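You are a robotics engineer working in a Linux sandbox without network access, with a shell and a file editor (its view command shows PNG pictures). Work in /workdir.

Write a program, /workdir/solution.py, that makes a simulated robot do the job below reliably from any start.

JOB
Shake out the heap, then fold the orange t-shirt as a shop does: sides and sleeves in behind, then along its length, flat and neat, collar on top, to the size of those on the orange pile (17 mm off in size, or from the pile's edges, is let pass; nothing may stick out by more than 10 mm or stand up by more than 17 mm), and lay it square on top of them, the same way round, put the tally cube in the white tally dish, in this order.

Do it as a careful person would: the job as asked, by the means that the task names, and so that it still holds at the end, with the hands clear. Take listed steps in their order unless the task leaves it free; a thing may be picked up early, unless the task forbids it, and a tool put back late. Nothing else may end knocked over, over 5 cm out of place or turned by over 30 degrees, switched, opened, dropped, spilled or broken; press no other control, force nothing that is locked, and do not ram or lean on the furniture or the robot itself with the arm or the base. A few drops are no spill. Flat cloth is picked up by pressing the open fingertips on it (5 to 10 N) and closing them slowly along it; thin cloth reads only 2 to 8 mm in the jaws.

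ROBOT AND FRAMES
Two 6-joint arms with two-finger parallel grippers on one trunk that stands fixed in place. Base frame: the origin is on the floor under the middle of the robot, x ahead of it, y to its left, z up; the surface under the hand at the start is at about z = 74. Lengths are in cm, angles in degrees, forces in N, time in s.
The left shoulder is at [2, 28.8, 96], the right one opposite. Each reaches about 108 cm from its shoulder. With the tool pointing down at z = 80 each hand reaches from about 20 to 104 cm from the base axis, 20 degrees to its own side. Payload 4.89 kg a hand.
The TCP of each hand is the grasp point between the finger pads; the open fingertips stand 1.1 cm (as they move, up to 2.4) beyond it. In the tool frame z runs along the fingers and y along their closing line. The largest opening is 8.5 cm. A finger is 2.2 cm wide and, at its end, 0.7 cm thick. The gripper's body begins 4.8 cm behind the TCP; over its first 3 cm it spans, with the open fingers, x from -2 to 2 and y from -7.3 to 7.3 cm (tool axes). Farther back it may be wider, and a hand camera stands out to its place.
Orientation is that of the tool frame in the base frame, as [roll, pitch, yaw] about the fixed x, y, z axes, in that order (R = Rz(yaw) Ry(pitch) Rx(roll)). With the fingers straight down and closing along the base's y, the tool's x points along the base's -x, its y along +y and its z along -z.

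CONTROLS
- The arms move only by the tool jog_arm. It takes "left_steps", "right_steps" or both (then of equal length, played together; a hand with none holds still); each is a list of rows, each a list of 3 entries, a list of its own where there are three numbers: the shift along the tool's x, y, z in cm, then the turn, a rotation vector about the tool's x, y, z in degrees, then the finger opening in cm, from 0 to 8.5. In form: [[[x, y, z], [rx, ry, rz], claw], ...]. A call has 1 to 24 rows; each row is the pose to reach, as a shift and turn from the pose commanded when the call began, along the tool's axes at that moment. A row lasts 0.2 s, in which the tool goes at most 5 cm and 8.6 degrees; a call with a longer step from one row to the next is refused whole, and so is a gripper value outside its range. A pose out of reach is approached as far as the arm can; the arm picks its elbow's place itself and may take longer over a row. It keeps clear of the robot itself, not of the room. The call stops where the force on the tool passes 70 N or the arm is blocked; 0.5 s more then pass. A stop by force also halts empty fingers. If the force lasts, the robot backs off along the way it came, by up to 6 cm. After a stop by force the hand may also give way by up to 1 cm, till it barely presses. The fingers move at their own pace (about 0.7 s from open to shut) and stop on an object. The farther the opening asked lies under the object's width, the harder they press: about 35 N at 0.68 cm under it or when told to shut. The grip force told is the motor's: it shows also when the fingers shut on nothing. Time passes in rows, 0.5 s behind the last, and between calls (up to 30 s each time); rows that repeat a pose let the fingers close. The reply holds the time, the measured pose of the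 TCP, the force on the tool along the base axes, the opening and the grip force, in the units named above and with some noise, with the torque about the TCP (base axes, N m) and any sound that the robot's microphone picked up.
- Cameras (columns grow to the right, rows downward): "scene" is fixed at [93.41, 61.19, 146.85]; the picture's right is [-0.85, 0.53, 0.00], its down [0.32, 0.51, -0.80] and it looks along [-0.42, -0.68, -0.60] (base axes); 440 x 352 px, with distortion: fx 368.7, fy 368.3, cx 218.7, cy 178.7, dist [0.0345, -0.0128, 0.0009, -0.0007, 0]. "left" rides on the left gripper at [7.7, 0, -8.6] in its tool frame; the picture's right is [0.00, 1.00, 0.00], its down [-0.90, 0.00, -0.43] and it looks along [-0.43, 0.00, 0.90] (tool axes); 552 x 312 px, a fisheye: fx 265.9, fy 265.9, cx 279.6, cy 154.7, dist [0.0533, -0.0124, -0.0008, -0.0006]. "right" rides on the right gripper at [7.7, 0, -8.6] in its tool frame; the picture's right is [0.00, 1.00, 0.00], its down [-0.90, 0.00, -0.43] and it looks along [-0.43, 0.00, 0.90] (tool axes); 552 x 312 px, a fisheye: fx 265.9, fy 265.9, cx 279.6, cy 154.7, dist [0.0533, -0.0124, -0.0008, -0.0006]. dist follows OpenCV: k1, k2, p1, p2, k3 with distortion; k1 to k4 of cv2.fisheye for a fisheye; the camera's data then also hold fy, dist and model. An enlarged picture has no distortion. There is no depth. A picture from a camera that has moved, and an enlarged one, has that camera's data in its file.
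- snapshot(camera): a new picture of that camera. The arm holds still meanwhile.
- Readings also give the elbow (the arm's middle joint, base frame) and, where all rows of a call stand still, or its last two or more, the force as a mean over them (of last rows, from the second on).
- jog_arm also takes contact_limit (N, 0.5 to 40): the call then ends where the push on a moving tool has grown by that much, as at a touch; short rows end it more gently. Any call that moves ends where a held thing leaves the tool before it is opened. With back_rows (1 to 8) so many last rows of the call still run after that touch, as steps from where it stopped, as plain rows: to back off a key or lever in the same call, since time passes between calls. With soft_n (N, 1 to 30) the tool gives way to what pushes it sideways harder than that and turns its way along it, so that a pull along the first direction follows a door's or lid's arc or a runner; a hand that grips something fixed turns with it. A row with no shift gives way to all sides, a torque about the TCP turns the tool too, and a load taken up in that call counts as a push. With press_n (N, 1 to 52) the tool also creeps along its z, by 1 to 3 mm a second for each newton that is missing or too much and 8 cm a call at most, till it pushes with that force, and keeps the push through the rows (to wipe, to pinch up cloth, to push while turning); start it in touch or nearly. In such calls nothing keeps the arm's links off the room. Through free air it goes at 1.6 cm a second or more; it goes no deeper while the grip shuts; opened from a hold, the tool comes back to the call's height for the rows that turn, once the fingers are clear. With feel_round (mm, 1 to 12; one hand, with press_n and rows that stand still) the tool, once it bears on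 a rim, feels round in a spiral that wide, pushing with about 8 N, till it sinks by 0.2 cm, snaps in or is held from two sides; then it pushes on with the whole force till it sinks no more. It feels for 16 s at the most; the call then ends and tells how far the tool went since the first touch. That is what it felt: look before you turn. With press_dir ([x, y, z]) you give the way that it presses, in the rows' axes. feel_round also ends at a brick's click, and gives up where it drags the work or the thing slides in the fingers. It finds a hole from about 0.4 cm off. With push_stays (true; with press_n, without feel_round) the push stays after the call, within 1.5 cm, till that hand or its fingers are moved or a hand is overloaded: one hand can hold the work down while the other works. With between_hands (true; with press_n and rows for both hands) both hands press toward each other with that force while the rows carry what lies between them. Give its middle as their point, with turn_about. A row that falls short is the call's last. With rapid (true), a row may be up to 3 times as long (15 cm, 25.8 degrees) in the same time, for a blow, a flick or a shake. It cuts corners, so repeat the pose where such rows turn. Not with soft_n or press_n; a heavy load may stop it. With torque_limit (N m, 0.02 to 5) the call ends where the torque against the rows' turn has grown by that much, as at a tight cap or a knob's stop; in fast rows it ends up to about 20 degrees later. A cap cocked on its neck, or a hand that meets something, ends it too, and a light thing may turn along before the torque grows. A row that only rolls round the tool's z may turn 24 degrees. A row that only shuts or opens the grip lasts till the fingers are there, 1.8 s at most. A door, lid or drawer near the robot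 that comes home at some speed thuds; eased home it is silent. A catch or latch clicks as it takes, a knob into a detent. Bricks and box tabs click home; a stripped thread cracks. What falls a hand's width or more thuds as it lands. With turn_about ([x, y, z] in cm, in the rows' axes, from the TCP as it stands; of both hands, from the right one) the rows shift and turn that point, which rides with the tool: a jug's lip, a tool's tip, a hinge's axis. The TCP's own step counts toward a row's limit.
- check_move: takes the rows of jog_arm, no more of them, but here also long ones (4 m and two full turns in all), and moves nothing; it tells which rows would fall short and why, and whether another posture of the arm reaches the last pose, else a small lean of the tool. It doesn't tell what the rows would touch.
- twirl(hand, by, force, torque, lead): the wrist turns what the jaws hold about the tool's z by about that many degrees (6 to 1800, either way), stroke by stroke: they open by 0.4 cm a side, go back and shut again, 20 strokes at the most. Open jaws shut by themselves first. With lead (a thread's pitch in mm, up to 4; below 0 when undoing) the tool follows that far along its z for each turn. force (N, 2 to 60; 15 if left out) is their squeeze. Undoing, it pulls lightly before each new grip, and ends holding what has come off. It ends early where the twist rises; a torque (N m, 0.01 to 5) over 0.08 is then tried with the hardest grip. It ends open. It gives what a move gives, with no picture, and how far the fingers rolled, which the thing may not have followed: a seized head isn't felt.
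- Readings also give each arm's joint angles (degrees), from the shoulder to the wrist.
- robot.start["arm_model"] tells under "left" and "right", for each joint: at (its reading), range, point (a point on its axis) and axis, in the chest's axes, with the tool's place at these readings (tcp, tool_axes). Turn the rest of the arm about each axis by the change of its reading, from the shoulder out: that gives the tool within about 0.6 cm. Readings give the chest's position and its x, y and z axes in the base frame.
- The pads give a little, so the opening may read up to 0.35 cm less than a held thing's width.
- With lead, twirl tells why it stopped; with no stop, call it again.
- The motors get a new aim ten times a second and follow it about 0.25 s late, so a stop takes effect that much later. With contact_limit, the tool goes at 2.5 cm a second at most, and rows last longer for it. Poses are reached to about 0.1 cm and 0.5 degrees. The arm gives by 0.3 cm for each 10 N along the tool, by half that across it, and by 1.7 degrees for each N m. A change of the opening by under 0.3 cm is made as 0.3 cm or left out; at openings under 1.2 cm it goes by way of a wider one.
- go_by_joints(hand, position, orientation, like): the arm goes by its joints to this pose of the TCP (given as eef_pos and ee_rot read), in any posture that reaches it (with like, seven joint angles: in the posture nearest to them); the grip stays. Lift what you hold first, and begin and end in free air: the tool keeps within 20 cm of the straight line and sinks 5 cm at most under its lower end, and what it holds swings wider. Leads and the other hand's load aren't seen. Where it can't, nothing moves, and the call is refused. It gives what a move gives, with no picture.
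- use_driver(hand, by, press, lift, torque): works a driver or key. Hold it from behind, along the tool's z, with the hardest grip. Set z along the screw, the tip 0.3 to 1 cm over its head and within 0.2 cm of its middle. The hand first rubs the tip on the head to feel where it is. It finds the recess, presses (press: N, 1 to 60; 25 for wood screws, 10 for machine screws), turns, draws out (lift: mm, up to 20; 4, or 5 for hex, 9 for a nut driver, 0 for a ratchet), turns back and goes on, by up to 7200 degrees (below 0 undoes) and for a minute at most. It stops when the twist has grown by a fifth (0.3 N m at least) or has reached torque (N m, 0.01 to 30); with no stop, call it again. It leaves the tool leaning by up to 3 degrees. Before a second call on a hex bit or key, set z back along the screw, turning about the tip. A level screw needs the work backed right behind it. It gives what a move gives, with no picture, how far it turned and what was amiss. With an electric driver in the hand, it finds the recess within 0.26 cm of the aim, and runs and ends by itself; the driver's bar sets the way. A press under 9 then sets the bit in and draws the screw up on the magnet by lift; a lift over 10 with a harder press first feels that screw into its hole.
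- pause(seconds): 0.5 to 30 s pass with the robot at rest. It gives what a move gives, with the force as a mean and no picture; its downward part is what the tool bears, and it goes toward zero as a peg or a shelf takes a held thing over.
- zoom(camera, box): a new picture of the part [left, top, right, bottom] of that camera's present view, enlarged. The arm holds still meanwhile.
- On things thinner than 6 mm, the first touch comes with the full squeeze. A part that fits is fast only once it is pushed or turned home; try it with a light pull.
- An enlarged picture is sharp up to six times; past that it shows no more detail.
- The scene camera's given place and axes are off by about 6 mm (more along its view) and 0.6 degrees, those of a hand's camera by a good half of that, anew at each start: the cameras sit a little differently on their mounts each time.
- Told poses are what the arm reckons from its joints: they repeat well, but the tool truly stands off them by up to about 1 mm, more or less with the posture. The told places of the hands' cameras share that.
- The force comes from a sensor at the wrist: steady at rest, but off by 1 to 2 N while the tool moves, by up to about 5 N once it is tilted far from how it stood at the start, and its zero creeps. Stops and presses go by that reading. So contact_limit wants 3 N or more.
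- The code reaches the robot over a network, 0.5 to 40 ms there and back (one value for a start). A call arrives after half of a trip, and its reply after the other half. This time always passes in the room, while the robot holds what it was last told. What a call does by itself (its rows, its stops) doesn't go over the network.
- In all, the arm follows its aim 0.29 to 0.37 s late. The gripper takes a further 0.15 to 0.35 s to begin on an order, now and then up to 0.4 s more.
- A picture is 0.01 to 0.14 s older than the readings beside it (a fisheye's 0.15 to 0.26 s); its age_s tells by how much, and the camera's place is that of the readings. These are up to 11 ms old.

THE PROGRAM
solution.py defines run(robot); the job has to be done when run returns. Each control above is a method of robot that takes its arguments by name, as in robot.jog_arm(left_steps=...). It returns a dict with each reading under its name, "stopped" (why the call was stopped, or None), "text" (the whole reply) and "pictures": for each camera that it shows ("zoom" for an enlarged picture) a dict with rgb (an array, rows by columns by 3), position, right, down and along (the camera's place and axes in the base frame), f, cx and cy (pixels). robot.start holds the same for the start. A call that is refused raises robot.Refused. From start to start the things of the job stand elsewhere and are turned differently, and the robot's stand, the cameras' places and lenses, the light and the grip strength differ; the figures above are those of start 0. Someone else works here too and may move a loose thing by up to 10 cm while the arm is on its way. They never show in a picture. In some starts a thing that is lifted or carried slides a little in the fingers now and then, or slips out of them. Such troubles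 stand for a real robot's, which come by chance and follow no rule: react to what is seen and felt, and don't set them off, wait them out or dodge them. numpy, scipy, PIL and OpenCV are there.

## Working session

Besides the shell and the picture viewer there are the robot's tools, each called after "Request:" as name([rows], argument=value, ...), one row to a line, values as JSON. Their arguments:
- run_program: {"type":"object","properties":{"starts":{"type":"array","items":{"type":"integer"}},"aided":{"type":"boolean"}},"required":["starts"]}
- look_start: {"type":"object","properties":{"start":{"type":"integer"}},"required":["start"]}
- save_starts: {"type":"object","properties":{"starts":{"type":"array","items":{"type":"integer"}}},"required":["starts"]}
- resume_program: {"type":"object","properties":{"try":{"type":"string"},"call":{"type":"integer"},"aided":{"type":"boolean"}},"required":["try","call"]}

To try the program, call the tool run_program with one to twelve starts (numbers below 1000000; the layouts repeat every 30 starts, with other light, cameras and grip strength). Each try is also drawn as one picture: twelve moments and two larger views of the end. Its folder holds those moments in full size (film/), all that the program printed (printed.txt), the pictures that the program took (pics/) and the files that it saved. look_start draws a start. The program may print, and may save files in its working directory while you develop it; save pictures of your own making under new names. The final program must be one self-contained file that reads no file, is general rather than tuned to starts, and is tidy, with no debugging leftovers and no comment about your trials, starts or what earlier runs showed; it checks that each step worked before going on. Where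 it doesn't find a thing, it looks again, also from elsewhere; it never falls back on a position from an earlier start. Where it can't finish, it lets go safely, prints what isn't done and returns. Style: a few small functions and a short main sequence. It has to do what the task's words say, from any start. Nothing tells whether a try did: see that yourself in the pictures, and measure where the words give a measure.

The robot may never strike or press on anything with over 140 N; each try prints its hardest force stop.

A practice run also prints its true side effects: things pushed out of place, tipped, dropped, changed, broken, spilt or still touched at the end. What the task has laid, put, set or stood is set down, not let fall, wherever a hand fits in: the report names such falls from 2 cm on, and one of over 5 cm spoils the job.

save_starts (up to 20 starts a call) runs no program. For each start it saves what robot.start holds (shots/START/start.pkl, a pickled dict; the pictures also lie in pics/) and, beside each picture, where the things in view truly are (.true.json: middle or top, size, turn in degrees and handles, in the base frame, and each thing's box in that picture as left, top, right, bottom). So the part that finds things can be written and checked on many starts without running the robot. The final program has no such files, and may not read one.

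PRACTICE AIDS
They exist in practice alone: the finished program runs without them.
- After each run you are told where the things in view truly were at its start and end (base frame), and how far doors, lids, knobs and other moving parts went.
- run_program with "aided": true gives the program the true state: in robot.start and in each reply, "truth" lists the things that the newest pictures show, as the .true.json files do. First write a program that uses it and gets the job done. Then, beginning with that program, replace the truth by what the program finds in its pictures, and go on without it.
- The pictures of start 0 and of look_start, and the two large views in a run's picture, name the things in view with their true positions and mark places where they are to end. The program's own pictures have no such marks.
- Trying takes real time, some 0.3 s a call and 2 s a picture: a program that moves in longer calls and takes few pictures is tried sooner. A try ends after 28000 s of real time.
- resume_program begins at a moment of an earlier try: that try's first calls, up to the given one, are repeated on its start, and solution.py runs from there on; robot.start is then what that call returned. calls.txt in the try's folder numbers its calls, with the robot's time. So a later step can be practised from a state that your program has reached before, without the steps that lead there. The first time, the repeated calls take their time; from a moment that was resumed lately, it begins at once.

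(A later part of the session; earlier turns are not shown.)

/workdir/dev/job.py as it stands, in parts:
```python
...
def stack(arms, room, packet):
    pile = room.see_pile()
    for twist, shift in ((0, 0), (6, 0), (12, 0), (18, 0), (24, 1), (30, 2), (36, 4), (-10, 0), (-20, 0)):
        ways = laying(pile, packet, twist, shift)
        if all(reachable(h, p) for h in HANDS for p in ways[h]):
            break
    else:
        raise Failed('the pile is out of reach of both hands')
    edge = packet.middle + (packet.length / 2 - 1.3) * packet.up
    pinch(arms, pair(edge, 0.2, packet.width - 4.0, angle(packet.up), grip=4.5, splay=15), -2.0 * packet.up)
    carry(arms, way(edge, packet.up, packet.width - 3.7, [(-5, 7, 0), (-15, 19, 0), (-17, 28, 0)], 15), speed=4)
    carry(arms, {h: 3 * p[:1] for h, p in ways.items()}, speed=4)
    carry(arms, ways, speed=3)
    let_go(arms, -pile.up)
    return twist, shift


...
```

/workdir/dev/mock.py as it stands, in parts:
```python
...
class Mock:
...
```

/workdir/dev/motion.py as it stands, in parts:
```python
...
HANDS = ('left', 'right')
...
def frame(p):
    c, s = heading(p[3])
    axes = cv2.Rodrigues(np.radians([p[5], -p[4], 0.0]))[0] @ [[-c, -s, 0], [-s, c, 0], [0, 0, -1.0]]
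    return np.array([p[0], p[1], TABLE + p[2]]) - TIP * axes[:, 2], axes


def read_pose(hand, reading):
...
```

View /workdir/m.png

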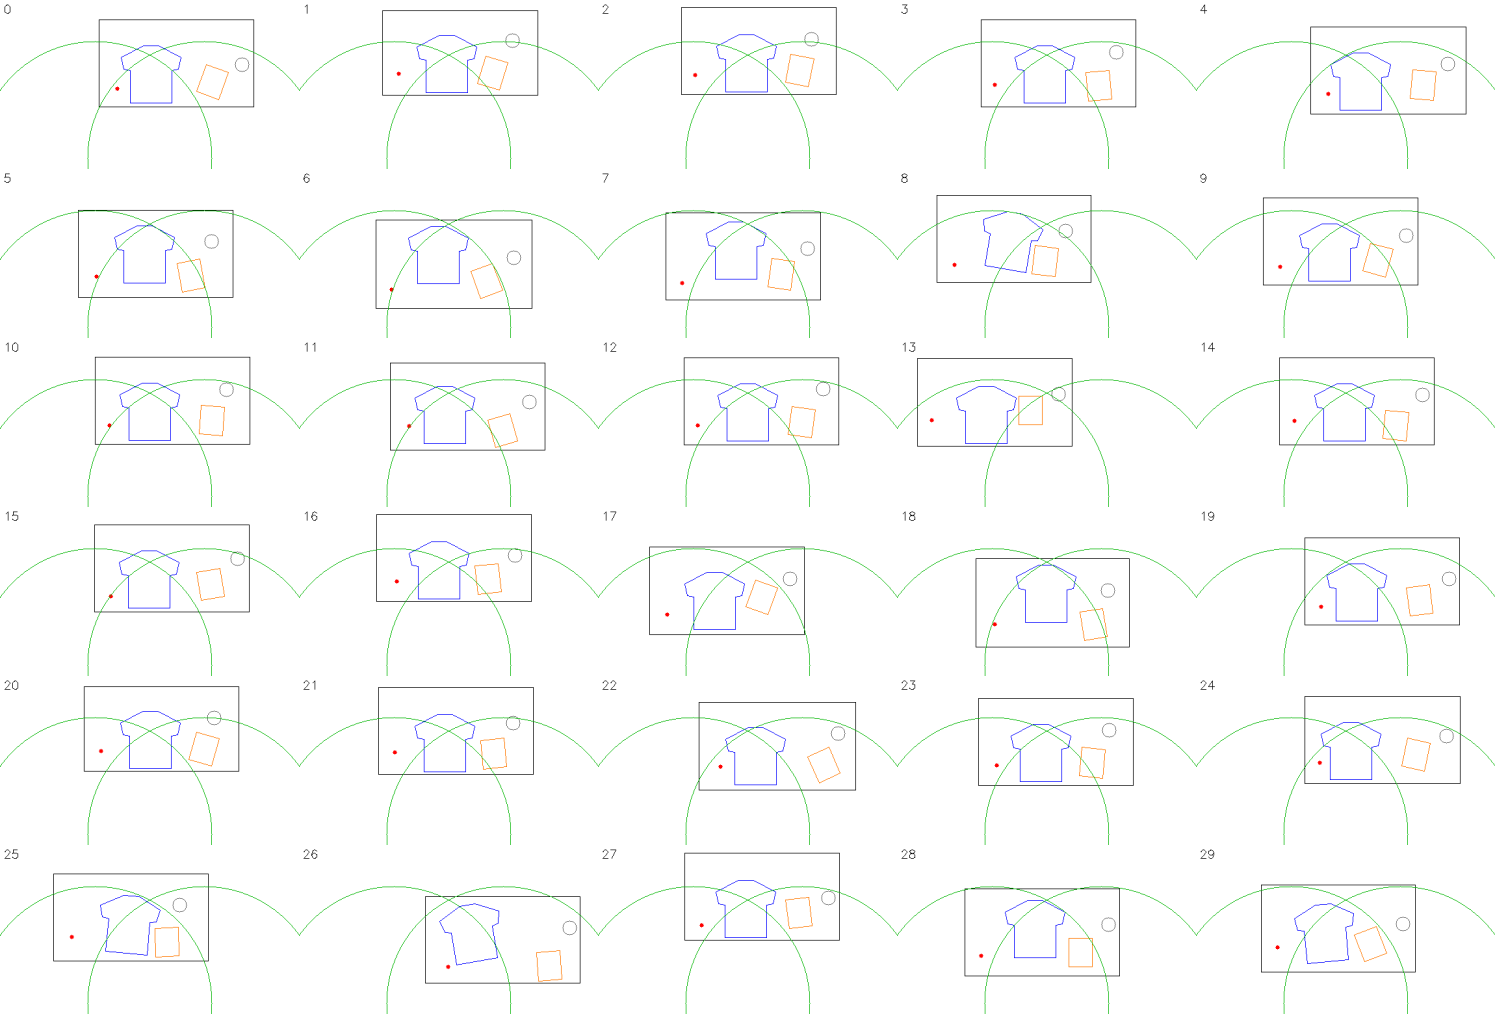

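```bash
cd /workdir/dev; python3 - <<'E'
s=open('job.py').read()
s=s.replace("for twist, shift in ((0, 0), (6, 0), (12, 0), (18, 0), (24, 1), (30, 2), (36, 4), (-10, 0), (-20, 0)):","for twist, shift in sorted(((t, s) for t in range(0, 31, 6) for s in range(13)), key=lambda c: c[0] / 5 + c[1]):")
open('job.py','w').write(s)
E
cat > spy.py <<'E'


import time, inspect, traceback, builtins
T0 = time.time()
def fmt(x):
    if isinstance(x, (np.ndarray, float)): return str(np.round(x, 2).tolist())
    if isinstance(x, tuple): return '(' + ' '.join(map(fmt, x)) + ')'
    return str(x)
def log(*a):
    with open('log.txt', 'a') as f: f.write(f'[{time.time()-T0:4.0f}] ' + ' '.join(map(fmt, a)) + '\n')
def print(*a):
    log('PRINT', *a); builtins.print(*a)
def where():
    return '/'.join([f.function for f in inspect.stack(0)[::-1] if f.frame.f_globals is globals() and f.function not in ('where', 'run', 'move', 'jog_arm', 'zoom', 'wrapped', '<listcomp>', '__init__')])
class Spy:
    def __init__(s, robot): s.robot, s.start, s.Refused, s.n, s.z = robot, robot.start, robot.Refused, 0, 0
    def jog_arm(s, **k):
        L = s.robot.jog_arm(**k); s.n += 1
        log(f'#{s.n}', where(), 't', L['t'], *[f"{h[0]} {np.round(read_pose(h, L)[:6], 1).tolist()} F{L[h+'_contact_force']} w{L[h+'_width']}" for h in HANDS if h + '_steps' in k], 'STOP ' + L['stopped'] if L['stopped'] else '',
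            *['NOTE ' + x for x in L['text'].split('\n') if 'reach' in x or 'clear' in x or 'sound' in x])
        return L
    def zoom(s, **k):
        L = s.robot.zoom(**k); s.n += 1
        log(f'#{s.n}', where(), 'ZOOM', s.z, *[{q: t[q] for q in ('own_corners', 'neck', 'top_z', 'lies_open')} for t in L.get('truth', []) if t['name'] == 'orange t-shirt'],
            *[(t['centre'], t['yaw']) for t in L.get('truth', []) if t['name'].startswith('folded') and 'pile' in where() + 'pile' * ('square' in where())])
        s.z += 1
        return L
    def __getattr__(s, name): return getattr(s.robot, name)
def spied(name):
    f = globals()[name]
    def wrapped(*a, **k):
        r = f(*a, **k); log('  =', name, *[x for x in (r if isinstance(r, tuple) else [r]) if np.size(x) < 9]); return r
    globals()[name] = wrapped
for _n in SPIED if 'SPIED' in globals() else ('fit_box', 'fit_body', 'fit_hem', 'far_ends', 'find_cube', 'find_dish', 'stack'):
    if _n in globals(): spied(_n)
_run = run
def run(robot):
    try: _run(Spy(robot))
    except Exception: log('CRASH', traceback.format_exc()); builtins.print('CRASH')
E
cat > b.sh <<'E'
#!/bin/bash
cd /workdir/dev; cat motion.py sight.py hem.py hands.py job.py "$@" spy.py > /workdir/solution.py; python3 -m pyflakes /workdir/solution.py 2>/dev/null | head
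E
chmod +x b.sh; ./b.sh
cat > t.py <<'E'
import sys, runpy, glob, time, os
from mock import *
g=runpy.run_path('/workdir/solution.py')
if os.path.exists('log.txt'): os.remove('log.txt')
z=lambda r,s,k=-1: sorted(glob.glob(f'/workdir/runs/{r}_start{s}/pics/*zoom.png'))[k]
m=Mock(24,[z('012',24,0),z('012',24,1),z('012',24,3),z('012',24,2),z('009',192,0),z('009',192,1),z('009',192,2),z('009',192,3),z('009',192,4),z('010',12,3),z('012',24,3),z('012',24,3),z('012',24,3),z('012',24,4),z('012',24,4),z('012',24,5)])
g['run'](m); print(m.t)
E
python3 t.py; cut -c1-230 log.txt | tail -90
```

```text
Not finished: could not find all of: cube
157.60000000000005
[   3] #28 fold/see_shirt/look ZOOM 6
[   4] #29 fold/fold_side/pinch t 48.8 l [47.8, -10.7, 2.5, -0.9, -0.0, -0.0] F[0.0, 0.0, 0.0] w3.5 r [77.6, -15.7, 2.5, -0.9, 0.0, 0.0] F[0.0, 0.0, 0.0] w3.5 
[   4] #30 fold/fold_side/pinch t 49.7 l [47.8, -10.7, -0.0, -0.9, -0.0, -0.0] F[0.0, 0.0, 0.0] w3.5 r [77.6, -15.7, 0.0, -0.9, 0.0, 0.0] F[0.0, 0.0, 0.0] w3.5 
[   4] #31 fold/fold_side/pinch t 51.4 l [47.8, -9.0, -0.2, -0.9, -0.0, -0.0] F[0.0, 0.0, 0.0] w0.3 r [77.6, -14.0, -0.2, -0.9, 0.0, 0.0] F[0.0, 0.0, 0.0] w0.3 
[   4] #32 fold/fold_side/carry t 53.9 l [47.9, 0.1, 1.5, -0.9, -0.4, -25.0] F[0.0, 0.0, 0.0] w0.3 r [77.8, 3.4, 1.5, -0.9, 2.1, -23.4] F[0.0, 0.0, 0.0] w0.3 
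[   4] #33 fold/fold_side/let_go t 54.6 l [47.9, 0.1, 1.7, -0.9, -0.4, -25.0] F[0.0, 0.0, 0.0] w3.0 r [77.8, 3.4, 1.7, -0.9, 2.1, -23.4] F[0.0, 0.0, 0.0] w3.0 
[   4] #34 fold/fold_side/let_go t 55.7 l [48.0, 4.1, 8.7, -0.9, -0.4, -25.0] F[0.0, 0.0, 0.0] w3.0 r [77.9, 7.4, 8.7, -0.9, 8.0, -19.4] F[0.0, 0.0, 0.0] w3.0 
[   4] #35 fold/see_shirt/look t 58.4 l [52.1, 37.5, 25.0, -45.0, 0.0, -0.0] F[0.0, 0.0, 0.0] w4.0 r [73.9, -1.0, 36.0, 0.0, 0.0, 0.0] F[0.0, 0.0, 0.0] w8.5 
[   4] #36 fold/see_shirt/look ZOOM 7
[   4]   = fit_body [45.85, 3.43] [1.0, -0.01] 44.64 19.29
[   4] #37 fold/fold_length/pinch t 61.7 l [47.3, 10.8, 2.8, -90.4, -0.1, -10.0] F[0.0, 0.0, 0.0] w4.0 r [47.2, -4.0, 2.8, 89.6, 0.1, 10.0] F[0.0, 0.0, 0.0] w4.0 
[   4] #38 fold/fold_length/pinch t 62.6 l [47.3, 10.8, 0.3, -90.4, -0.1, -10.0] F[0.0, 0.0, 0.0] w4.0 r [47.2, -4.0, 0.3, 89.6, 0.1, 10.0] F[0.0, 0.0, 0.0] w4.0 
[   4] #39 fold/fold_length/pinch t 64.3 l [49.2, 10.8, 0.1, -90.4, -0.1, -10.0] F[0.0, 0.0, 0.0] w0.3 r [49.1, -4.0, 0.1, 89.6, 0.1, 10.0] F[0.0, 0.0, 0.0] w0.3 
[   4] #40 fold/fold_length/carry t 68.8 l [85.0, 10.6, 2.5, -90.4, -15.6, -11.6] F[0.0, 0.0, 0.0] w0.3 r [84.9, -4.2, 2.5, 89.6, -12.3, 13.8] F[0.0, 0.0, 0.0] w0.3 
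[   4] #41 fold/fold_length/let_go t 69.5 l [85.0, 10.6, 2.7, -90.4, -15.5, -11.7] F[0.0, 0.0, 0.0] w3.0 r [84.9, -4.2, 2.7, 89.6, -12.3, 13.8] F[0.0, 0.0, 0.0] w3.0 
[   4] #42 fold/fold_length/let_go t 70.6 l [89.0, 10.5, 9.7, -90.4, -6.4, -15.1] F[0.0, 0.0, 0.0] w3.0 r [88.9, -4.3, 9.7, 89.6, -3.6, 17.8] F[0.0, 0.0, 0.0] w3.0 
[   4] #43 turn_round/see_packet/see_shirt/look t 74.1 l [77.3, 7.9, 36.0, 0.0, 0.0, -0.0] F[0.0, 0.0, 0.0] w8.5 r [55.0, -34.8, 25.0, 45.0, 0.0, 0.0] F[0.0, 0.0, 0.0] w4.0 
[   4] #44 turn_round/see_packet/see_shirt/look ZOOM 8
[   4]   = fit_box [78.83, 2.78] [1.0, 0.04] 21.86 19.3
[   4] #45 turn_round/slide t 78.2 l [78.8, 2.8, 3.0, -124.3, 0.0, -0.0] F[0.0, 0.0, 0.0] w8.5 r [55.0, -35.2, 25.0, 45.0, 0.0, 0.0] F[0.0, 0.0, 0.0] w4.0 
[   4] #46 turn_round/slide t 79.1 l [78.8, 2.8, -0.0, -124.3, 0.0, -0.0] F[0.0, 0.0, 0.0] w8.5 
[   4] #47 turn_round/slide t 79.8 l [78.8, 2.8, -0.3, -124.3, 0.0, -0.0] F[0.0, 0.0, 0.0] w8.5 
[   4] #48 turn_round/slide t 80.5 l [78.8, 2.8, -0.5, -124.3, 0.0, -0.0] F[0.0, 0.0, 0.0] w8.5 
[   4] #49 turn_round/slide t 81.2 l [78.8, 2.8, -0.8, -124.3, 0.0, -0.0] F[0.0, 0.0, 0.0] w8.5 
[   4] #50 turn_round/slide t 81.9 l [78.8, 2.8, -1.0, -124.3, 0.0, -0.0] F[0.0, 0.0, 0.0] w8.5 
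[   4] #51 turn_round/slide t 82.6 l [78.8, 2.8, -1.3, -124.3, 0.0, -0.0] F[0.0, 0.0, 0.0] w8.5 
[   4] #52 turn_round/slide t 87.9 l [65.8, -4.3, -1.3, 67.7, 0.0, -0.0] F[0.0, 0.0, 0.0] w8.5 
[   4] #53 turn_round/slide t 88.6 l [65.8, -4.3, -1.3, 67.7, 0.0, -0.0] F[0.0, 0.0, 0.0] w8.5 
[   4] #54 turn_round/slide t 89.5 l [65.8, -4.3, 6.7, 67.7, 0.0, -0.0] F[0.0, 0.0, 0.0] w8.5 
[   4] #55 turn_round/see_packet/see_shirt/look t 93.4 l [50.8, 33.7, 25.0, -45.0, 0.0, -0.0] F[0.0, 0.0, 0.0] w4.0 r [73.5, -4.3, 36.0, 0.0, 0.0, 0.0] F[0.0, 0.0, 0.0] w8.5 
[   4] #56 turn_round/see_packet/see_shirt/look ZOOM 9
[   5]   = fit_box [64.3, 0.84] [0.97, -0.22] 22.04 18.87
[   5] #57 stack/see_pile/look t 96.7 l [52.1, 10.0, 25.0, -45.0, 0.0, -0.0] F[0.0, 0.0, 0.0] w4.0 r [74.8, -54.3, 32.0, 0.0, 0.0, 0.0] F[0.0, 0.0, 0.0] w8.5 
[   5] #58 stack/see_pile/look ZOOM 10
[   5]   = fit_box [67.12, -54.31] [0.98, -0.22] 21.28 17.33
[   5] #59 stack/pinch t 100.0 l [75.4, 5.9, 3.0, -103.0, -3.4, -14.6] F[0.0, 0.0, 0.0] w4.5 r [72.1, -8.6, 3.0, 77.0, 3.4, 14.6] F[0.0, 0.0, 0.0] w4.5 
[   5] #60 stack/pinch t 100.9 l [75.4, 5.9, 0.5, -103.0, -3.4, -14.6] F[0.0, 0.0, 0.0] w4.5 r [72.1, -8.6, 0.5, 77.0, 3.4, 14.6] F[0.0, 0.0, 0.0] w4.5 
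[   5] #61 stack/pinch t 102.6 l [73.5, 6.4, 0.3, -103.0, -3.4, -14.6] F[0.0, 0.0, 0.0] w0.3 r [70.2, -8.1, 0.3, 77.0, 3.4, 14.6] F[0.0, 0.0, 0.0] w0.3 
[   5] #62 stack/carry t 104.9 l [58.9, 9.9, 28.0, -103.0, -3.4, -14.6] F[0.0, 0.0, 0.0] w0.3 r [55.5, -4.9, 28.0, 77.0, 3.4, 14.6] F[0.0, 0.0, 0.0] w0.3 
[   5] #63 stack/carry t 108.6 l [75.4, -38.7, 29.2, -72.6, 29.9, -43.9] F[0.0, 0.0, 0.0] w0.3 r [79.9, -53.2, 29.2, 107.4, -4.5, 14.3] F[0.0, 0.0, 0.0] w0.3 
[   5] #64 stack/carry t 112.1 l [55.4, -44.9, 5.7, -72.6, 35.6, -9.8] F[0.0, 0.0, 0.0] w0.3 r [59.9, -59.4, 5.7, 107.4, 24.2, 23.3] F[0.0, 0.0, 0.0] w0.3 
[   5] #65 stack/let_go t 112.8 l [55.4, -44.9, 5.9, -72.6, 35.6, -9.8] F[0.0, 0.0, 0.0] w3.0 r [59.9, -59.4, 5.9, 107.4, 24.2, 23.3] F[0.0, 0.0, 0.0] w3.0 
[   5] #66 stack/let_go t 113.9 l [51.5, -44.1, 12.9, -72.6, 35.6, -9.8] F[0.0, 0.0, 0.0] w3.0 r [56.0, -58.5, 12.9, 107.4, 24.2, 23.3] F[0.0, 0.0, 0.0] w3.0 
[   5]   = stack 30 0
[   5] #67 square_up/look t 117.8 l [52.1, 10.0, 25.0, -45.0, 0.0, -0.0] F[0.0, 0.0, 0.0] w4.0 r [74.8, -54.3, 32.0, 0.0, 0.0, 0.0] F[0.0, 0.0, 0.0] w8.5 
[   5] #68 square_up/look ZOOM 11
[   5] #69 square_up/slide t 119.7 l [51.9, 10.0, 25.0, -45.0, 0.0, -0.0] F[0.0, 0.0, 0.0] w4.0 r [66.9, -49.3, 7.2, 9.2, 0.0, 0.0] F[0.0, 0.0, 0.0] w8.5 
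[   5] #70 square_up/slide t 120.6 r [66.9, -49.3, 4.2, 9.2, 0.0, 0.0] F[0.0, 0.0, 0.0] w8.5 
[   5] #71 square_up/slide t 121.3 r [66.9, -49.3, 3.9, 9.2, 0.0, 0.0] F[0.0, 0.0, 0.0] w8.5 
[   5] #72 square_up/slide t 122.0 r [66.9, -49.3, 3.7, 9.2, 0.0, 0.0] F[0.0, 0.0, 0.0] w8.5 
[   5] #73 square_up/slide t 122.7 r [66.9, -49.3, 3.4, 9.2, 0.0, 0.0] F[0.0, 0.0, 0.0] w8.5 
[   5] #74 square_up/slide t 123.4 r [66.9, -49.3, 3.2, 9.2, 0.0, 0.0] F[0.0, 0.0, 0.0] w8.5 
[   5] #75 square_up/slide t 124.1 r [66.9, -49.3, 2.9, 9.2, 0.0, 0.0] F[0.0, 0.0, 0.0] w8.5 
[   5] #76 square_up/slide t 125.6 r [67.1, -54.3, 2.9, -22.9, 0.0, 0.0] F[0.0, 0.0, 0.0] w8.5 
[   5] #77 square_up/slide t 126.5 r [67.1, -54.3, 10.9, -22.9, 0.0, 0.0] F[0.0, 0.0, 0.0] w8.5 
[   5] #78 square_up/look t 128.6 l [52.1, 10.0, 25.0, -45.0, 0.0, -0.0] F[0.0, 0.0, 0.0] w4.0 r [74.8, -54.3, 32.0, 0.0, 0.0, 0.0] F[0.0, 0.0, 0.0] w8.5 
[   5] #79 square_up/look ZOOM 12
[   5] #80 tally/see_cube/look t 131.7 l [68.2, 20.1, 16.0, 0.0, 0.0, -0.0] F[0.0, 0.0, 0.0] w8.5 r [45.5, -17.9, 25.0, 45.0, 0.0, 0.0] F[0.0, 0.0, 0.0] w4.0 
[   5] #81 tally/see_cube/look ZOOM 13
[   5]   = find_cube [60.27, 19.95] 63.43
[   5] #82 tally/move_cube t 134.6 l [45.3, 57.9, 25.0, -45.0, 0.0, -0.0] F[0.0, 0.0, 0.0] w4.0 r [60.3, 19.9, 5.0, 63.4, 0.0, 0.0] F[0.0, 0.0, 0.0] w6.0 
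[   5] #83 tally/move_cube t 135.3 r [60.3, 19.9, 0.3, 63.4, 0.0, 0.0] F[0.0, 0.0, 0.0] w6.0 
[   5] #84 tally/move_cube t 136.4 r [60.3, 19.9, 0.3, 63.4, 0.0, 0.0] F[0.0, 0.0, 0.0] w0.3 
[   5] #85 tally/move_cube t 137.5 r [60.3, 19.9, 8.3, 63.4, 0.0, 0.0] F[0.0, 0.0, 0.0] w6.0 
[   5] #86 tally/see_cube/look t 140.6 l [68.0, 19.9, 16.0, 0.0, 0.0, -0.0] F[0.0, 0.0, 0.0] w8.5 r [45.3, -18.1, 25.0, 45.0, 0.0, 0.0] F[0.0, 0.0, 0.0] w4.0 
[   5] #87 tally/see_cube/look ZOOM 14
[   6]   = find_cube [60.28, 19.93] 63.44
[   6] #88 tally/move_cube t 143.5 l [45.3, 57.9, 25.0, -45.0, 0.0, -0.0] F[0.0, 0.0, 0.0] w4.0 r [60.3, 19.9, 5.0, 63.4, 0.0, 0.0] F[0.0, 0.0, 0.0] w6.0 
[   6] #89 tally/move_cube t 144.2 r [60.3, 19.9, 0.3, 63.4, 0.0, 0.0] F[0.0, 0.0, 0.0] w6.0 
[   6] #90 tally/move_cube t 145.3 r [60.3, 19.9, 0.3, 63.4, 0.0, 0.0] F[0.0, 0.0, 0.0] w0.3 
[   6] #91 tally/move_cube t 146.4 r [60.3, 19.9, 8.3, 63.4, 0.0, 0.0] F[0.0, 0.0, 0.0] w6.0 
[   6] #92 tally/see_cube/look t 149.5 l [68.0, 19.9, 16.0, 0.0, 0.0, -0.0] F[0.0, 0.0, 0.0] w8.5 r [45.3, -18.1, 25.0, 45.0, 0.0, 0.0] F[0.0, 0.0, 0.0] w4.0 
[   6] #93 tally/see_cube/look ZOOM 15
[   6]   = find_cube None
[   6] #94 tally/see_cube/survey t 152.4 l [67.7, 44.0, 45.0, 0.0, 0.0, -0.0] F[0.0, 0.0, 0.0] w8.5 r [67.7, -44.0, 45.0, 0.0, 0.0, 0.0] F[0.0, 0.0, 0.0] w8.5 
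[   6] #95 tally/see_cube/survey ZOOM 16
[   6] #96 tally/see_cube/survey ZOOM 17
[   6]   = find_cube None
[   6]   = find_dish [81.4, -78.4]
[   6] #97 tally/see_cube/survey t 154.7 l [57.7, 22.0, 45.0, 0.0, 0.0, -0.0] F[0.0, 0.0, 0.0] w8.5 r [57.7, -22.0, 45.0, 0.0, 0.0, 0.0] F[0.0, 0.0, 0.0] w8.5 
[   6] #98 tally/see_cube/survey ZOOM 18
[   6] #99 tally/see_cube/survey ZOOM 19
[   7]   = find_cube None
[   7]   = find_dish [81.4, -78.4]
[   7] #100 tally/see_cube/survey t 157.6 l [76.7, 59.8, 45.0, 0.0, 0.0, -0.0] F[0.0, 0.0, 0.0] w8.5 r [76.7, -59.8, 45.0, 0.0, 0.0, 0.0] F[0.0, 0.0, 0.0] w8.5 
[   7] #101 tally/see_cube/survey ZOOM 20
[   7] #102 tally/see_cube/survey ZOOM 21
[   8]   = find_cube None
[   8]   = find_dish [81.4, -78.4]
[   8] PRINT Not finished: could not find all of: cube
```

Request:
run_program(starts=[0,1,4,5,6,8,12,16,17,20,22,26], aided=true)

```text
start 0: the program ran to its end; ended at 0 s after 1 calls; force stops 0; side effects: none; picture: runs/013_start0/film.png
truly, at the start (base frame, cm): orange t-shirt middle [58.0, -6.3, 77.2], its own corners (two of the hem, then the upper outer ends) [[65.9, -5.5, 74.1], [58.7, -6.7, 74.1], [52.6, 3.3, 74.1], [63.9, -13.7, 74.1]], the middle of its top edge [49.6, -4.5, 74.5], 21% lying open; tally cube middle [59.5, 24.7, 75.2], turned 75.0 degrees; white tally dish top [77.8, -71.4, 74.3], turned -6.0 degrees; folded orange t-shirt middle [64.3, -48.4, 77.1], turned -110.0 degrees; folded orange t-shirt middle [65.3, -48.1, 75.0], turned -112.0 degrees
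truly, at the end (base frame, cm): orange t-shirt middle [58.0, -6.3, 77.2], its own corners (two of the hem, then the upper outer ends) [[65.9, -5.5, 74.1], [58.7, -6.7, 74.1], [52.6, 3.3, 74.1], [63.9, -13.7, 74.1]], the middle of its top edge [49.6, -4.5, 74.5], 21% lying open; tally cube middle [59.5, 24.7, 75.2], turned 75.0 degrees; white tally dish top [77.8, -71.4, 74.3], turned -6.0 degrees; folded orange t-shirt middle [64.3, -48.4, 77.1], turned -110.0 degrees; folded orange t-shirt middle [65.3, -48.1, 75.0], turned -112.0 degrees
CRASH

start 1: the program ran to its end; ended at 0 s after 1 calls; force stops 0; side effects: none; picture: runs/013_start1/film.png
truly, at the start (base frame, cm): orange t-shirt middle [85.4, 5.0, 77.2], its own corners (two of the hem, then the upper outer ends) [[93.1, 3.0, 74.1], [86.0, 4.5, 74.1], [83.8, 16.0, 74.1], [88.3, -4.0, 74.1]], the middle of its top edge [78.2, 9.7, 74.5], 21% lying open; tally cube middle [70.9, 38.3, 75.2], turned 91.0 degrees; white tally dish top [96.4, -49.2, 74.3], turned 29.0 degrees; folded orange t-shirt middle [71.3, -33.9, 77.1], turned -107.0 degrees; folded orange t-shirt middle [72.3, -33.7, 75.0], turned -109.0 degrees
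truly, at the end (base frame, cm): orange t-shirt middle [85.4, 5.0, 77.2], its own corners (two of the hem, then the upper outer ends) [[93.1, 3.0, 74.1], [86.0, 4.5, 74.1], [83.8, 16.0, 74.1], [88.3, -4.0, 74.1]], the middle of its top edge [78.2, 9.7, 74.5], 21% lying open; tally cube middle [70.9, 38.3, 75.2], turned 91.0 degrees; white tally dish top [96.4, -49.2, 74.3], turned 29.0 degrees; folded orange t-shirt middle [71.3, -33.9, 77.1], turned -107.0 degrees; folded orange t-shirt middle [72.3, -33.7, 75.0], turned -109.0 degrees
CRASH

start 4: the program ran to its end; ended at 191 s after 93 calls; force stops 0; side effects: none; picture: runs/013_start4/film.png
truly, at the start (base frame, cm): orange t-shirt middle [63.0, -21.9, 77.2], its own corners (two of the hem, then the upper outer ends) [[70.7, -23.9, 74.1], [63.6, -22.4, 74.1], [61.5, -10.9, 74.1], [65.8, -30.9, 74.1]], the middle of its top edge [55.8, -17.1, 74.5], 21% lying open; tally cube middle [55.5, 13.4, 75.2], turned 95.0 degrees; white tally dish top [78.3, -78.9, 74.3], turned 1.0 degrees; folded orange t-shirt middle [61.9, -59.9, 77.1], turned -95.0 degrees; folded orange t-shirt middle [62.9, -60.1, 75.0], turned -98.0 degrees
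truly, at the end (base frame, cm): orange t-shirt middle [59.4, -57.3, 79.2], its own corners (two of the hem, then the upper outer ends) [[65.5, -50.4, 76.3], [66.1, -59.4, 78.8], [67.0, -62.7, 79.3], [62.3, -54.1, 78.7]], the middle of its top edge [72.4, -58.2, 78.3], 29% lying open; tally cube middle [78.3, -79.2, 75.9], turned -27.0 degrees; white tally dish top [78.3, -78.9, 74.3], turned 1.0 degrees; white tally dish middle [78.3, -78.9, 75.7], turned 1.0 degrees; folded orange t-shirt middle [61.8, -60.2, 77.1], turned -96.0 degrees; folded orange t-shirt middle [62.8, -60.3, 75.0], turned -98.0 degrees

start 5: the program ran to its end; ended at 0 s after 1 calls; force stops 0; side effects: none; picture: runs/013_start5/film.png
truly, at the start (base frame, cm): orange t-shirt middle [47.2, 6.9, 77.2], its own corners (two of the hem, then the upper outer ends) [[54.8, 9.0, 74.1], [47.9, 6.7, 74.1], [40.3, 15.6, 74.1], [54.1, 0.5, 74.1]], the middle of its top edge [38.6, 7.4, 74.5], 21% lying open; tally cube middle [44.9, 40.8, 75.2], turned 119.0 degrees; white tally dish top [71.8, -47.6, 74.3], turned -18.0 degrees; folded orange t-shirt middle [45.5, -32.0, 77.1], turned -79.0 degrees; folded orange t-shirt middle [46.6, -30.8, 75.0], turned -82.0 degrees; white tally dish middle [71.8, -47.6, 75.7], turned -18.0 degrees
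truly, at the end (base frame, cm): orange t-shirt middle [47.2, 6.9, 77.2], its own corners (two of the hem, then the upper outer ends) [[54.8, 9.0, 74.1], [47.9, 6.7, 74.1], [40.3, 15.6, 74.1], [54.1, 0.5, 74.1]], the middle of its top edge [38.6, 7.4, 74.5], 21% lying open; tally cube middle [44.9, 40.8, 75.2], turned 119.0 degrees; white tally dish top [71.8, -47.6, 74.3], turned -18.0 degrees; folded orange t-shirt middle [45.5, -32.0, 77.1], turned -79.0 degrees; folded orange t-shirt middle [46.6, -30.8, 75.0], turned -82.0 degrees; white tally dish middle [71.8, -47.6, 75.7], turned -18.0 degrees
CRASH

start 6: the program ran to its end; ended at 0 s after 1 calls; force stops 0; side effects: none; picture: runs/013_start6/film.png
truly, at the start (base frame, cm): orange t-shirt middle [44.2, 8.8, 77.2], its own corners (two of the hem, then the upper outer ends) [[52.1, 9.0, 74.1], [44.8, 8.4, 74.1], [39.6, 18.8, 74.1], [49.4, 0.9, 74.1]], the middle of its top edge [35.9, 11.3, 74.5], 20% lying open; tally cube middle [34.6, 43.8, 75.2], turned 89.0 degrees; white tally dish top [59.1, -50.0, 74.3], turned -1.0 degrees; folded orange t-shirt middle [41.3, -29.3, 77.1], turned -70.0 degrees; folded orange t-shirt middle [42.2, -28.3, 75.0], turned -73.0 degrees
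truly, at the end (base frame, cm): orange t-shirt middle [44.2, 8.8, 77.2], its own corners (two of the hem, then the upper outer ends) [[52.1, 9.0, 74.1], [44.8, 8.4, 74.1], [39.6, 18.8, 74.1], [49.4, 0.9, 74.1]], the middle of its top edge [35.9, 11.3, 74.5], 20% lying open; tally cube middle [34.6, 43.8, 75.2], turned 89.0 degrees; white tally dish top [59.1, -50.0, 74.3], turned -1.0 degrees; folded orange t-shirt middle [41.3, -29.3, 77.1], turned -70.0 degrees; folded orange t-shirt middle [42.2, -28.3, 75.0], turned -73.0 degrees
CRASH

start 8: the program ran to its end; ended at 0 s after 1 calls; force stops 0; side effects: none; picture: runs/013_start8/film.png
truly, at the start (base frame, cm): orange t-shirt middle [67.3, 43.8, 77.2], its own corners (two of the hem, then the upper outer ends) [[75.1, 45.5, 74.1], [68.1, 43.6, 74.1], [61.0, 52.9, 74.1], [73.9, 37.1, 74.1]], the middle of its top edge [58.7, 44.8, 74.5], 21% lying open; tally cube middle [53.9, 70.8, 75.2], turned 94.0 degrees; white tally dish top [80.0, -14.7, 74.3], turned -29.0 degrees; folded orange t-shirt middle [56.6, 1.0, 77.1], turned -97.0 degrees; folded orange t-shirt middle [57.6, 0.6, 75.0], turned -99.0 degrees; white tally dish middle [80.0, -14.7, 75.7], turned -29.0 degrees
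truly, at the end (base frame, cm): orange t-shirt middle [67.3, 43.8, 77.2], its own corners (two of the hem, then the upper outer ends) [[75.1, 45.5, 74.1], [68.1, 43.6, 74.1], [61.0, 52.9, 74.1], [73.9, 37.1, 74.1]], the middle of its top edge [58.7, 44.8, 74.5], 21% lying open; tally cube middle [53.9, 70.8, 75.2], turned 94.0 degrees; white tally dish top [80.0, -14.7, 74.3], turned -29.0 degrees; folded orange t-shirt middle [56.6, 1.0, 77.1], turned -97.0 degrees; folded orange t-shirt middle [57.6, 0.6, 75.0], turned -99.0 degrees; white tally dish middle [80.0, -14.7, 75.7], turned -29.0 degrees
CRASH

start 12: the program ran to its end; ended at 0 s after 1 calls; force stops 0; side effects: none; picture: runs/013_start12/film.png
truly, at the start (base frame, cm): orange t-shirt middle [61.1, 6.7, 77.2], its own corners (two of the hem, then the upper outer ends) [[68.9, 5.2, 74.1], [61.6, 6.1, 74.1], [58.7, 17.4, 74.1], [64.6, -2.1, 74.1]], the middle of its top edge [53.5, 10.9, 74.5], 21% lying open; tally cube middle [60.4, 38.4, 75.2], turned 113.0 degrees; white tally dish top [88.5, -58.4, 74.3], turned 16.0 degrees; folded orange t-shirt middle [62.8, -41.7, 77.1], turned -98.0 degrees; folded orange t-shirt middle [63.8, -42.0, 75.0], turned -101.0 degrees
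truly, at the end (base frame, cm): orange t-shirt middle [61.1, 6.7, 77.2], its own corners (two of the hem, then the upper outer ends) [[68.9, 5.2, 74.1], [61.6, 6.1, 74.1], [58.7, 17.4, 74.1], [64.6, -2.1, 74.1]], the middle of its top edge [53.5, 10.9, 74.5], 21% lying open; tally cube middle [60.4, 38.4, 75.2], turned 113.0 degrees; white tally dish top [88.5, -58.4, 74.3], turned 16.0 degrees; folded orange t-shirt middle [62.8, -41.7, 77.1], turned -98.0 degrees; folded orange t-shirt middle [63.8, -42.0, 75.0], turned -101.0 degrees
CRASH

start 16: the program ran to its end; ended at 0 s after 1 calls; force stops 0; side effects: none; picture: runs/013_start16/film.png
truly, at the start (base frame, cm): orange t-shirt middle [66.3, 13.0, 77.2], its own corners (two of the hem, then the upper outer ends) [[74.1, 14.1, 74.1], [67.0, 12.7, 74.1], [60.6, 22.5, 74.1], [72.3, 5.8, 74.1]], the middle of its top edge [57.8, 14.7, 74.5], 20% lying open; tally cube middle [70.3, 40.0, 75.2], turned 108.0 degrees; white tally dish top [90.1, -51.1, 74.3], turned -10.0 degrees; folded orange t-shirt middle [72.1, -30.6, 77.1], turned -84.0 degrees; folded orange t-shirt middle [73.2, -29.7, 75.0], turned -86.0 degrees
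truly, at the end (base frame, cm): orange t-shirt middle [66.3, 13.0, 77.2], its own corners (two of the hem, then the upper outer ends) [[74.1, 14.1, 74.1], [67.0, 12.7, 74.1], [60.6, 22.5, 74.1], [72.3, 5.8, 74.1]], the middle of its top edge [57.8, 14.7, 74.5], 20% lying open; tally cube middle [70.3, 40.0, 75.2], turned 108.0 degrees; white tally dish top [90.1, -51.1, 74.3], turned -10.0 degrees; folded orange t-shirt middle [72.1, -30.6, 77.1], turned -84.0 degrees; folded orange t-shirt middle [73.2, -29.7, 75.0], turned -86.0 degrees
CRASH

start 17: the program ran to its end; ended at 0 s after 1 calls; force stops 0; side effects: none; picture: runs/013_start17/film.png
truly, at the start (base frame, cm): orange t-shirt middle [54.7, 37.4, 77.2], its own corners (two of the hem, then the upper outer ends) [[61.7, 41.2, 74.1], [55.5, 37.4, 74.1], [46.1, 44.4, 74.1], [62.9, 32.7, 74.1]], the middle of its top edge [46.2, 36.0, 74.5], 20% lying open; tally cube middle [44.6, 62.0, 75.2], turned 68.0 degrees; white tally dish top [72.2, -32.9, 74.3], turned -17.0 degrees; folded orange t-shirt middle [58.0, -11.0, 77.1], turned -110.0 degrees; folded orange t-shirt middle [58.9, -10.7, 75.0], turned -113.0 degrees
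truly, at the end (base frame, cm): orange t-shirt middle [54.7, 37.4, 77.2], its own corners (two of the hem, then the upper outer ends) [[61.7, 41.2, 74.1], [55.5, 37.4, 74.1], [46.1, 44.4, 74.1], [62.9, 32.7, 74.1]], the middle of its top edge [46.2, 36.0, 74.5], 20% lying open; tally cube middle [44.6, 62.0, 75.2], turned 68.0 degrees; white tally dish top [72.2, -32.9, 74.3], turned -17.0 degrees; folded orange t-shirt middle [58.0, -11.0, 77.1], turned -110.0 degrees; folded orange t-shirt middle [58.9, -10.7, 75.0], turned -113.0 degrees
CRASH

start 20: the program ran to its end; ended at 0 s after 1 calls; force stops 0; side effects: none; picture: runs/013_start20/film.png
truly, at the start (base frame, cm): orange t-shirt middle [83.4, 9.4, 77.2], its own corners (two of the hem, then the upper outer ends) [[91.3, 8.5, 74.1], [84.0, 8.9, 74.1], [80.2, 19.9, 74.1], [87.6, 0.9, 74.1]], the middle of its top edge [75.6, 13.0, 74.5], 20% lying open; tally cube middle [69.7, 37.2, 75.2], turned 76.0 degrees; white tally dish top [95.2, -49.9, 74.3], turned 12.0 degrees; folded orange t-shirt middle [71.1, -42.0, 77.1], turned -106.0 degrees; folded orange t-shirt middle [72.0, -41.9, 75.0], turned -109.0 degrees
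truly, at the end (base frame, cm): orange t-shirt middle [83.4, 9.4, 77.2], its own corners (two of the hem, then the upper outer ends) [[91.3, 8.5, 74.1], [84.0, 8.9, 74.1], [80.2, 19.9, 74.1], [87.6, 0.9, 74.1]], the middle of its top edge [75.6, 13.0, 74.5], 20% lying open; tally cube middle [69.7, 37.2, 75.2], turned 76.0 degrees; white tally dish top [95.2, -49.9, 74.3], turned 12.0 degrees; folded orange t-shirt middle [71.1, -42.0, 77.1], turned -106.0 degrees; folded orange t-shirt middle [72.0, -41.9, 75.0], turned -109.0 degrees
CRASH

start 22: the program ran to its end; ended at 0 s after 1 calls; force stops 0; side effects: none; picture: runs/013_start22/film.png
truly, at the start (base frame, cm): orange t-shirt middle [63.5, -3.5, 77.2], its own corners (two of the hem, then the upper outer ends) [[70.9, -6.2, 74.1], [63.9, -4.1, 74.1], [62.7, 7.5, 74.1], [65.6, -12.7, 74.1]], the middle of its top edge [56.6, 1.8, 74.5], 20% lying open; tally cube middle [57.6, 20.7, 75.2], turned 88.0 degrees; white tally dish top [83.1, -69.8, 74.3], turned -11.0 degrees; folded orange t-shirt middle [58.9, -58.8, 77.1], turned -66.0 degrees; folded orange t-shirt middle [59.7, -58.2, 75.0], turned -68.0 degrees; white tally dish middle [83.1, -69.8, 75.7], turned -11.0 degrees
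truly, at the end (base frame, cm): orange t-shirt middle [63.5, -3.5, 77.2], its own corners (two of the hem, then the upper outer ends) [[70.9, -6.2, 74.1], [63.9, -4.1, 74.1], [62.7, 7.5, 74.1], [65.6, -12.7, 74.1]], the middle of its top edge [56.6, 1.8, 74.5], 20% lying open; tally cube middle [57.6, 20.7, 75.2], turned 88.0 degrees; white tally dish top [83.1, -69.8, 74.3], turned -11.0 degrees; folded orange t-shirt middle [58.9, -58.8, 77.1], turned -66.0 degrees; folded orange t-shirt middle [59.7, -58.2, 75.0], turned -68.0 degrees; white tally dish middle [83.1, -69.8, 75.7], turned -11.0 degrees
CRASH

start 26: the program ran to its end; ended at 0 s after 1 calls; force stops 0; side effects: none; picture: runs/013_start26/film.png
truly, at the start (base frame, cm): orange t-shirt middle [40.2, -28.3, 77.2], its own corners (two of the hem, then the upper outer ends) [[47.3, -24.7, 74.1], [41.0, -28.3, 74.1], [31.8, -21.1, 74.1], [48.3, -33.2, 74.1]], the middle of its top edge [31.6, -29.5, 74.5], 20% lying open; tally cube middle [33.9, 0.2, 75.2], turned 61.0 degrees; white tally dish top [63.7, -93.3, 74.3], turned -14.0 degrees; folded orange t-shirt middle [34.5, -77.4, 77.1], turned -86.0 degrees; folded orange t-shirt middle [35.7, -76.7, 75.0], turned -88.0 degrees
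truly, at the end (base frame, cm): orange t-shirt middle [40.2, -28.3, 77.2], its own corners (two of the hem, then the upper outer ends) [[47.3, -24.7, 74.1], [41.0, -28.3, 74.1], [31.8, -21.1, 74.1], [48.3, -33.2, 74.1]], the middle of its top edge [31.6, -29.5, 74.5], 20% lying open; tally cube middle [33.9, 0.2, 75.2], turned 61.0 degrees; white tally dish top [63.7, -93.3, 74.3], turned -14.0 degrees; folded orange t-shirt middle [34.5, -77.4, 77.1], turned -86.0 degrees; folded orange t-shirt middle [35.7, -76.7, 75.0], turned -88.0 degrees
CRASH
```

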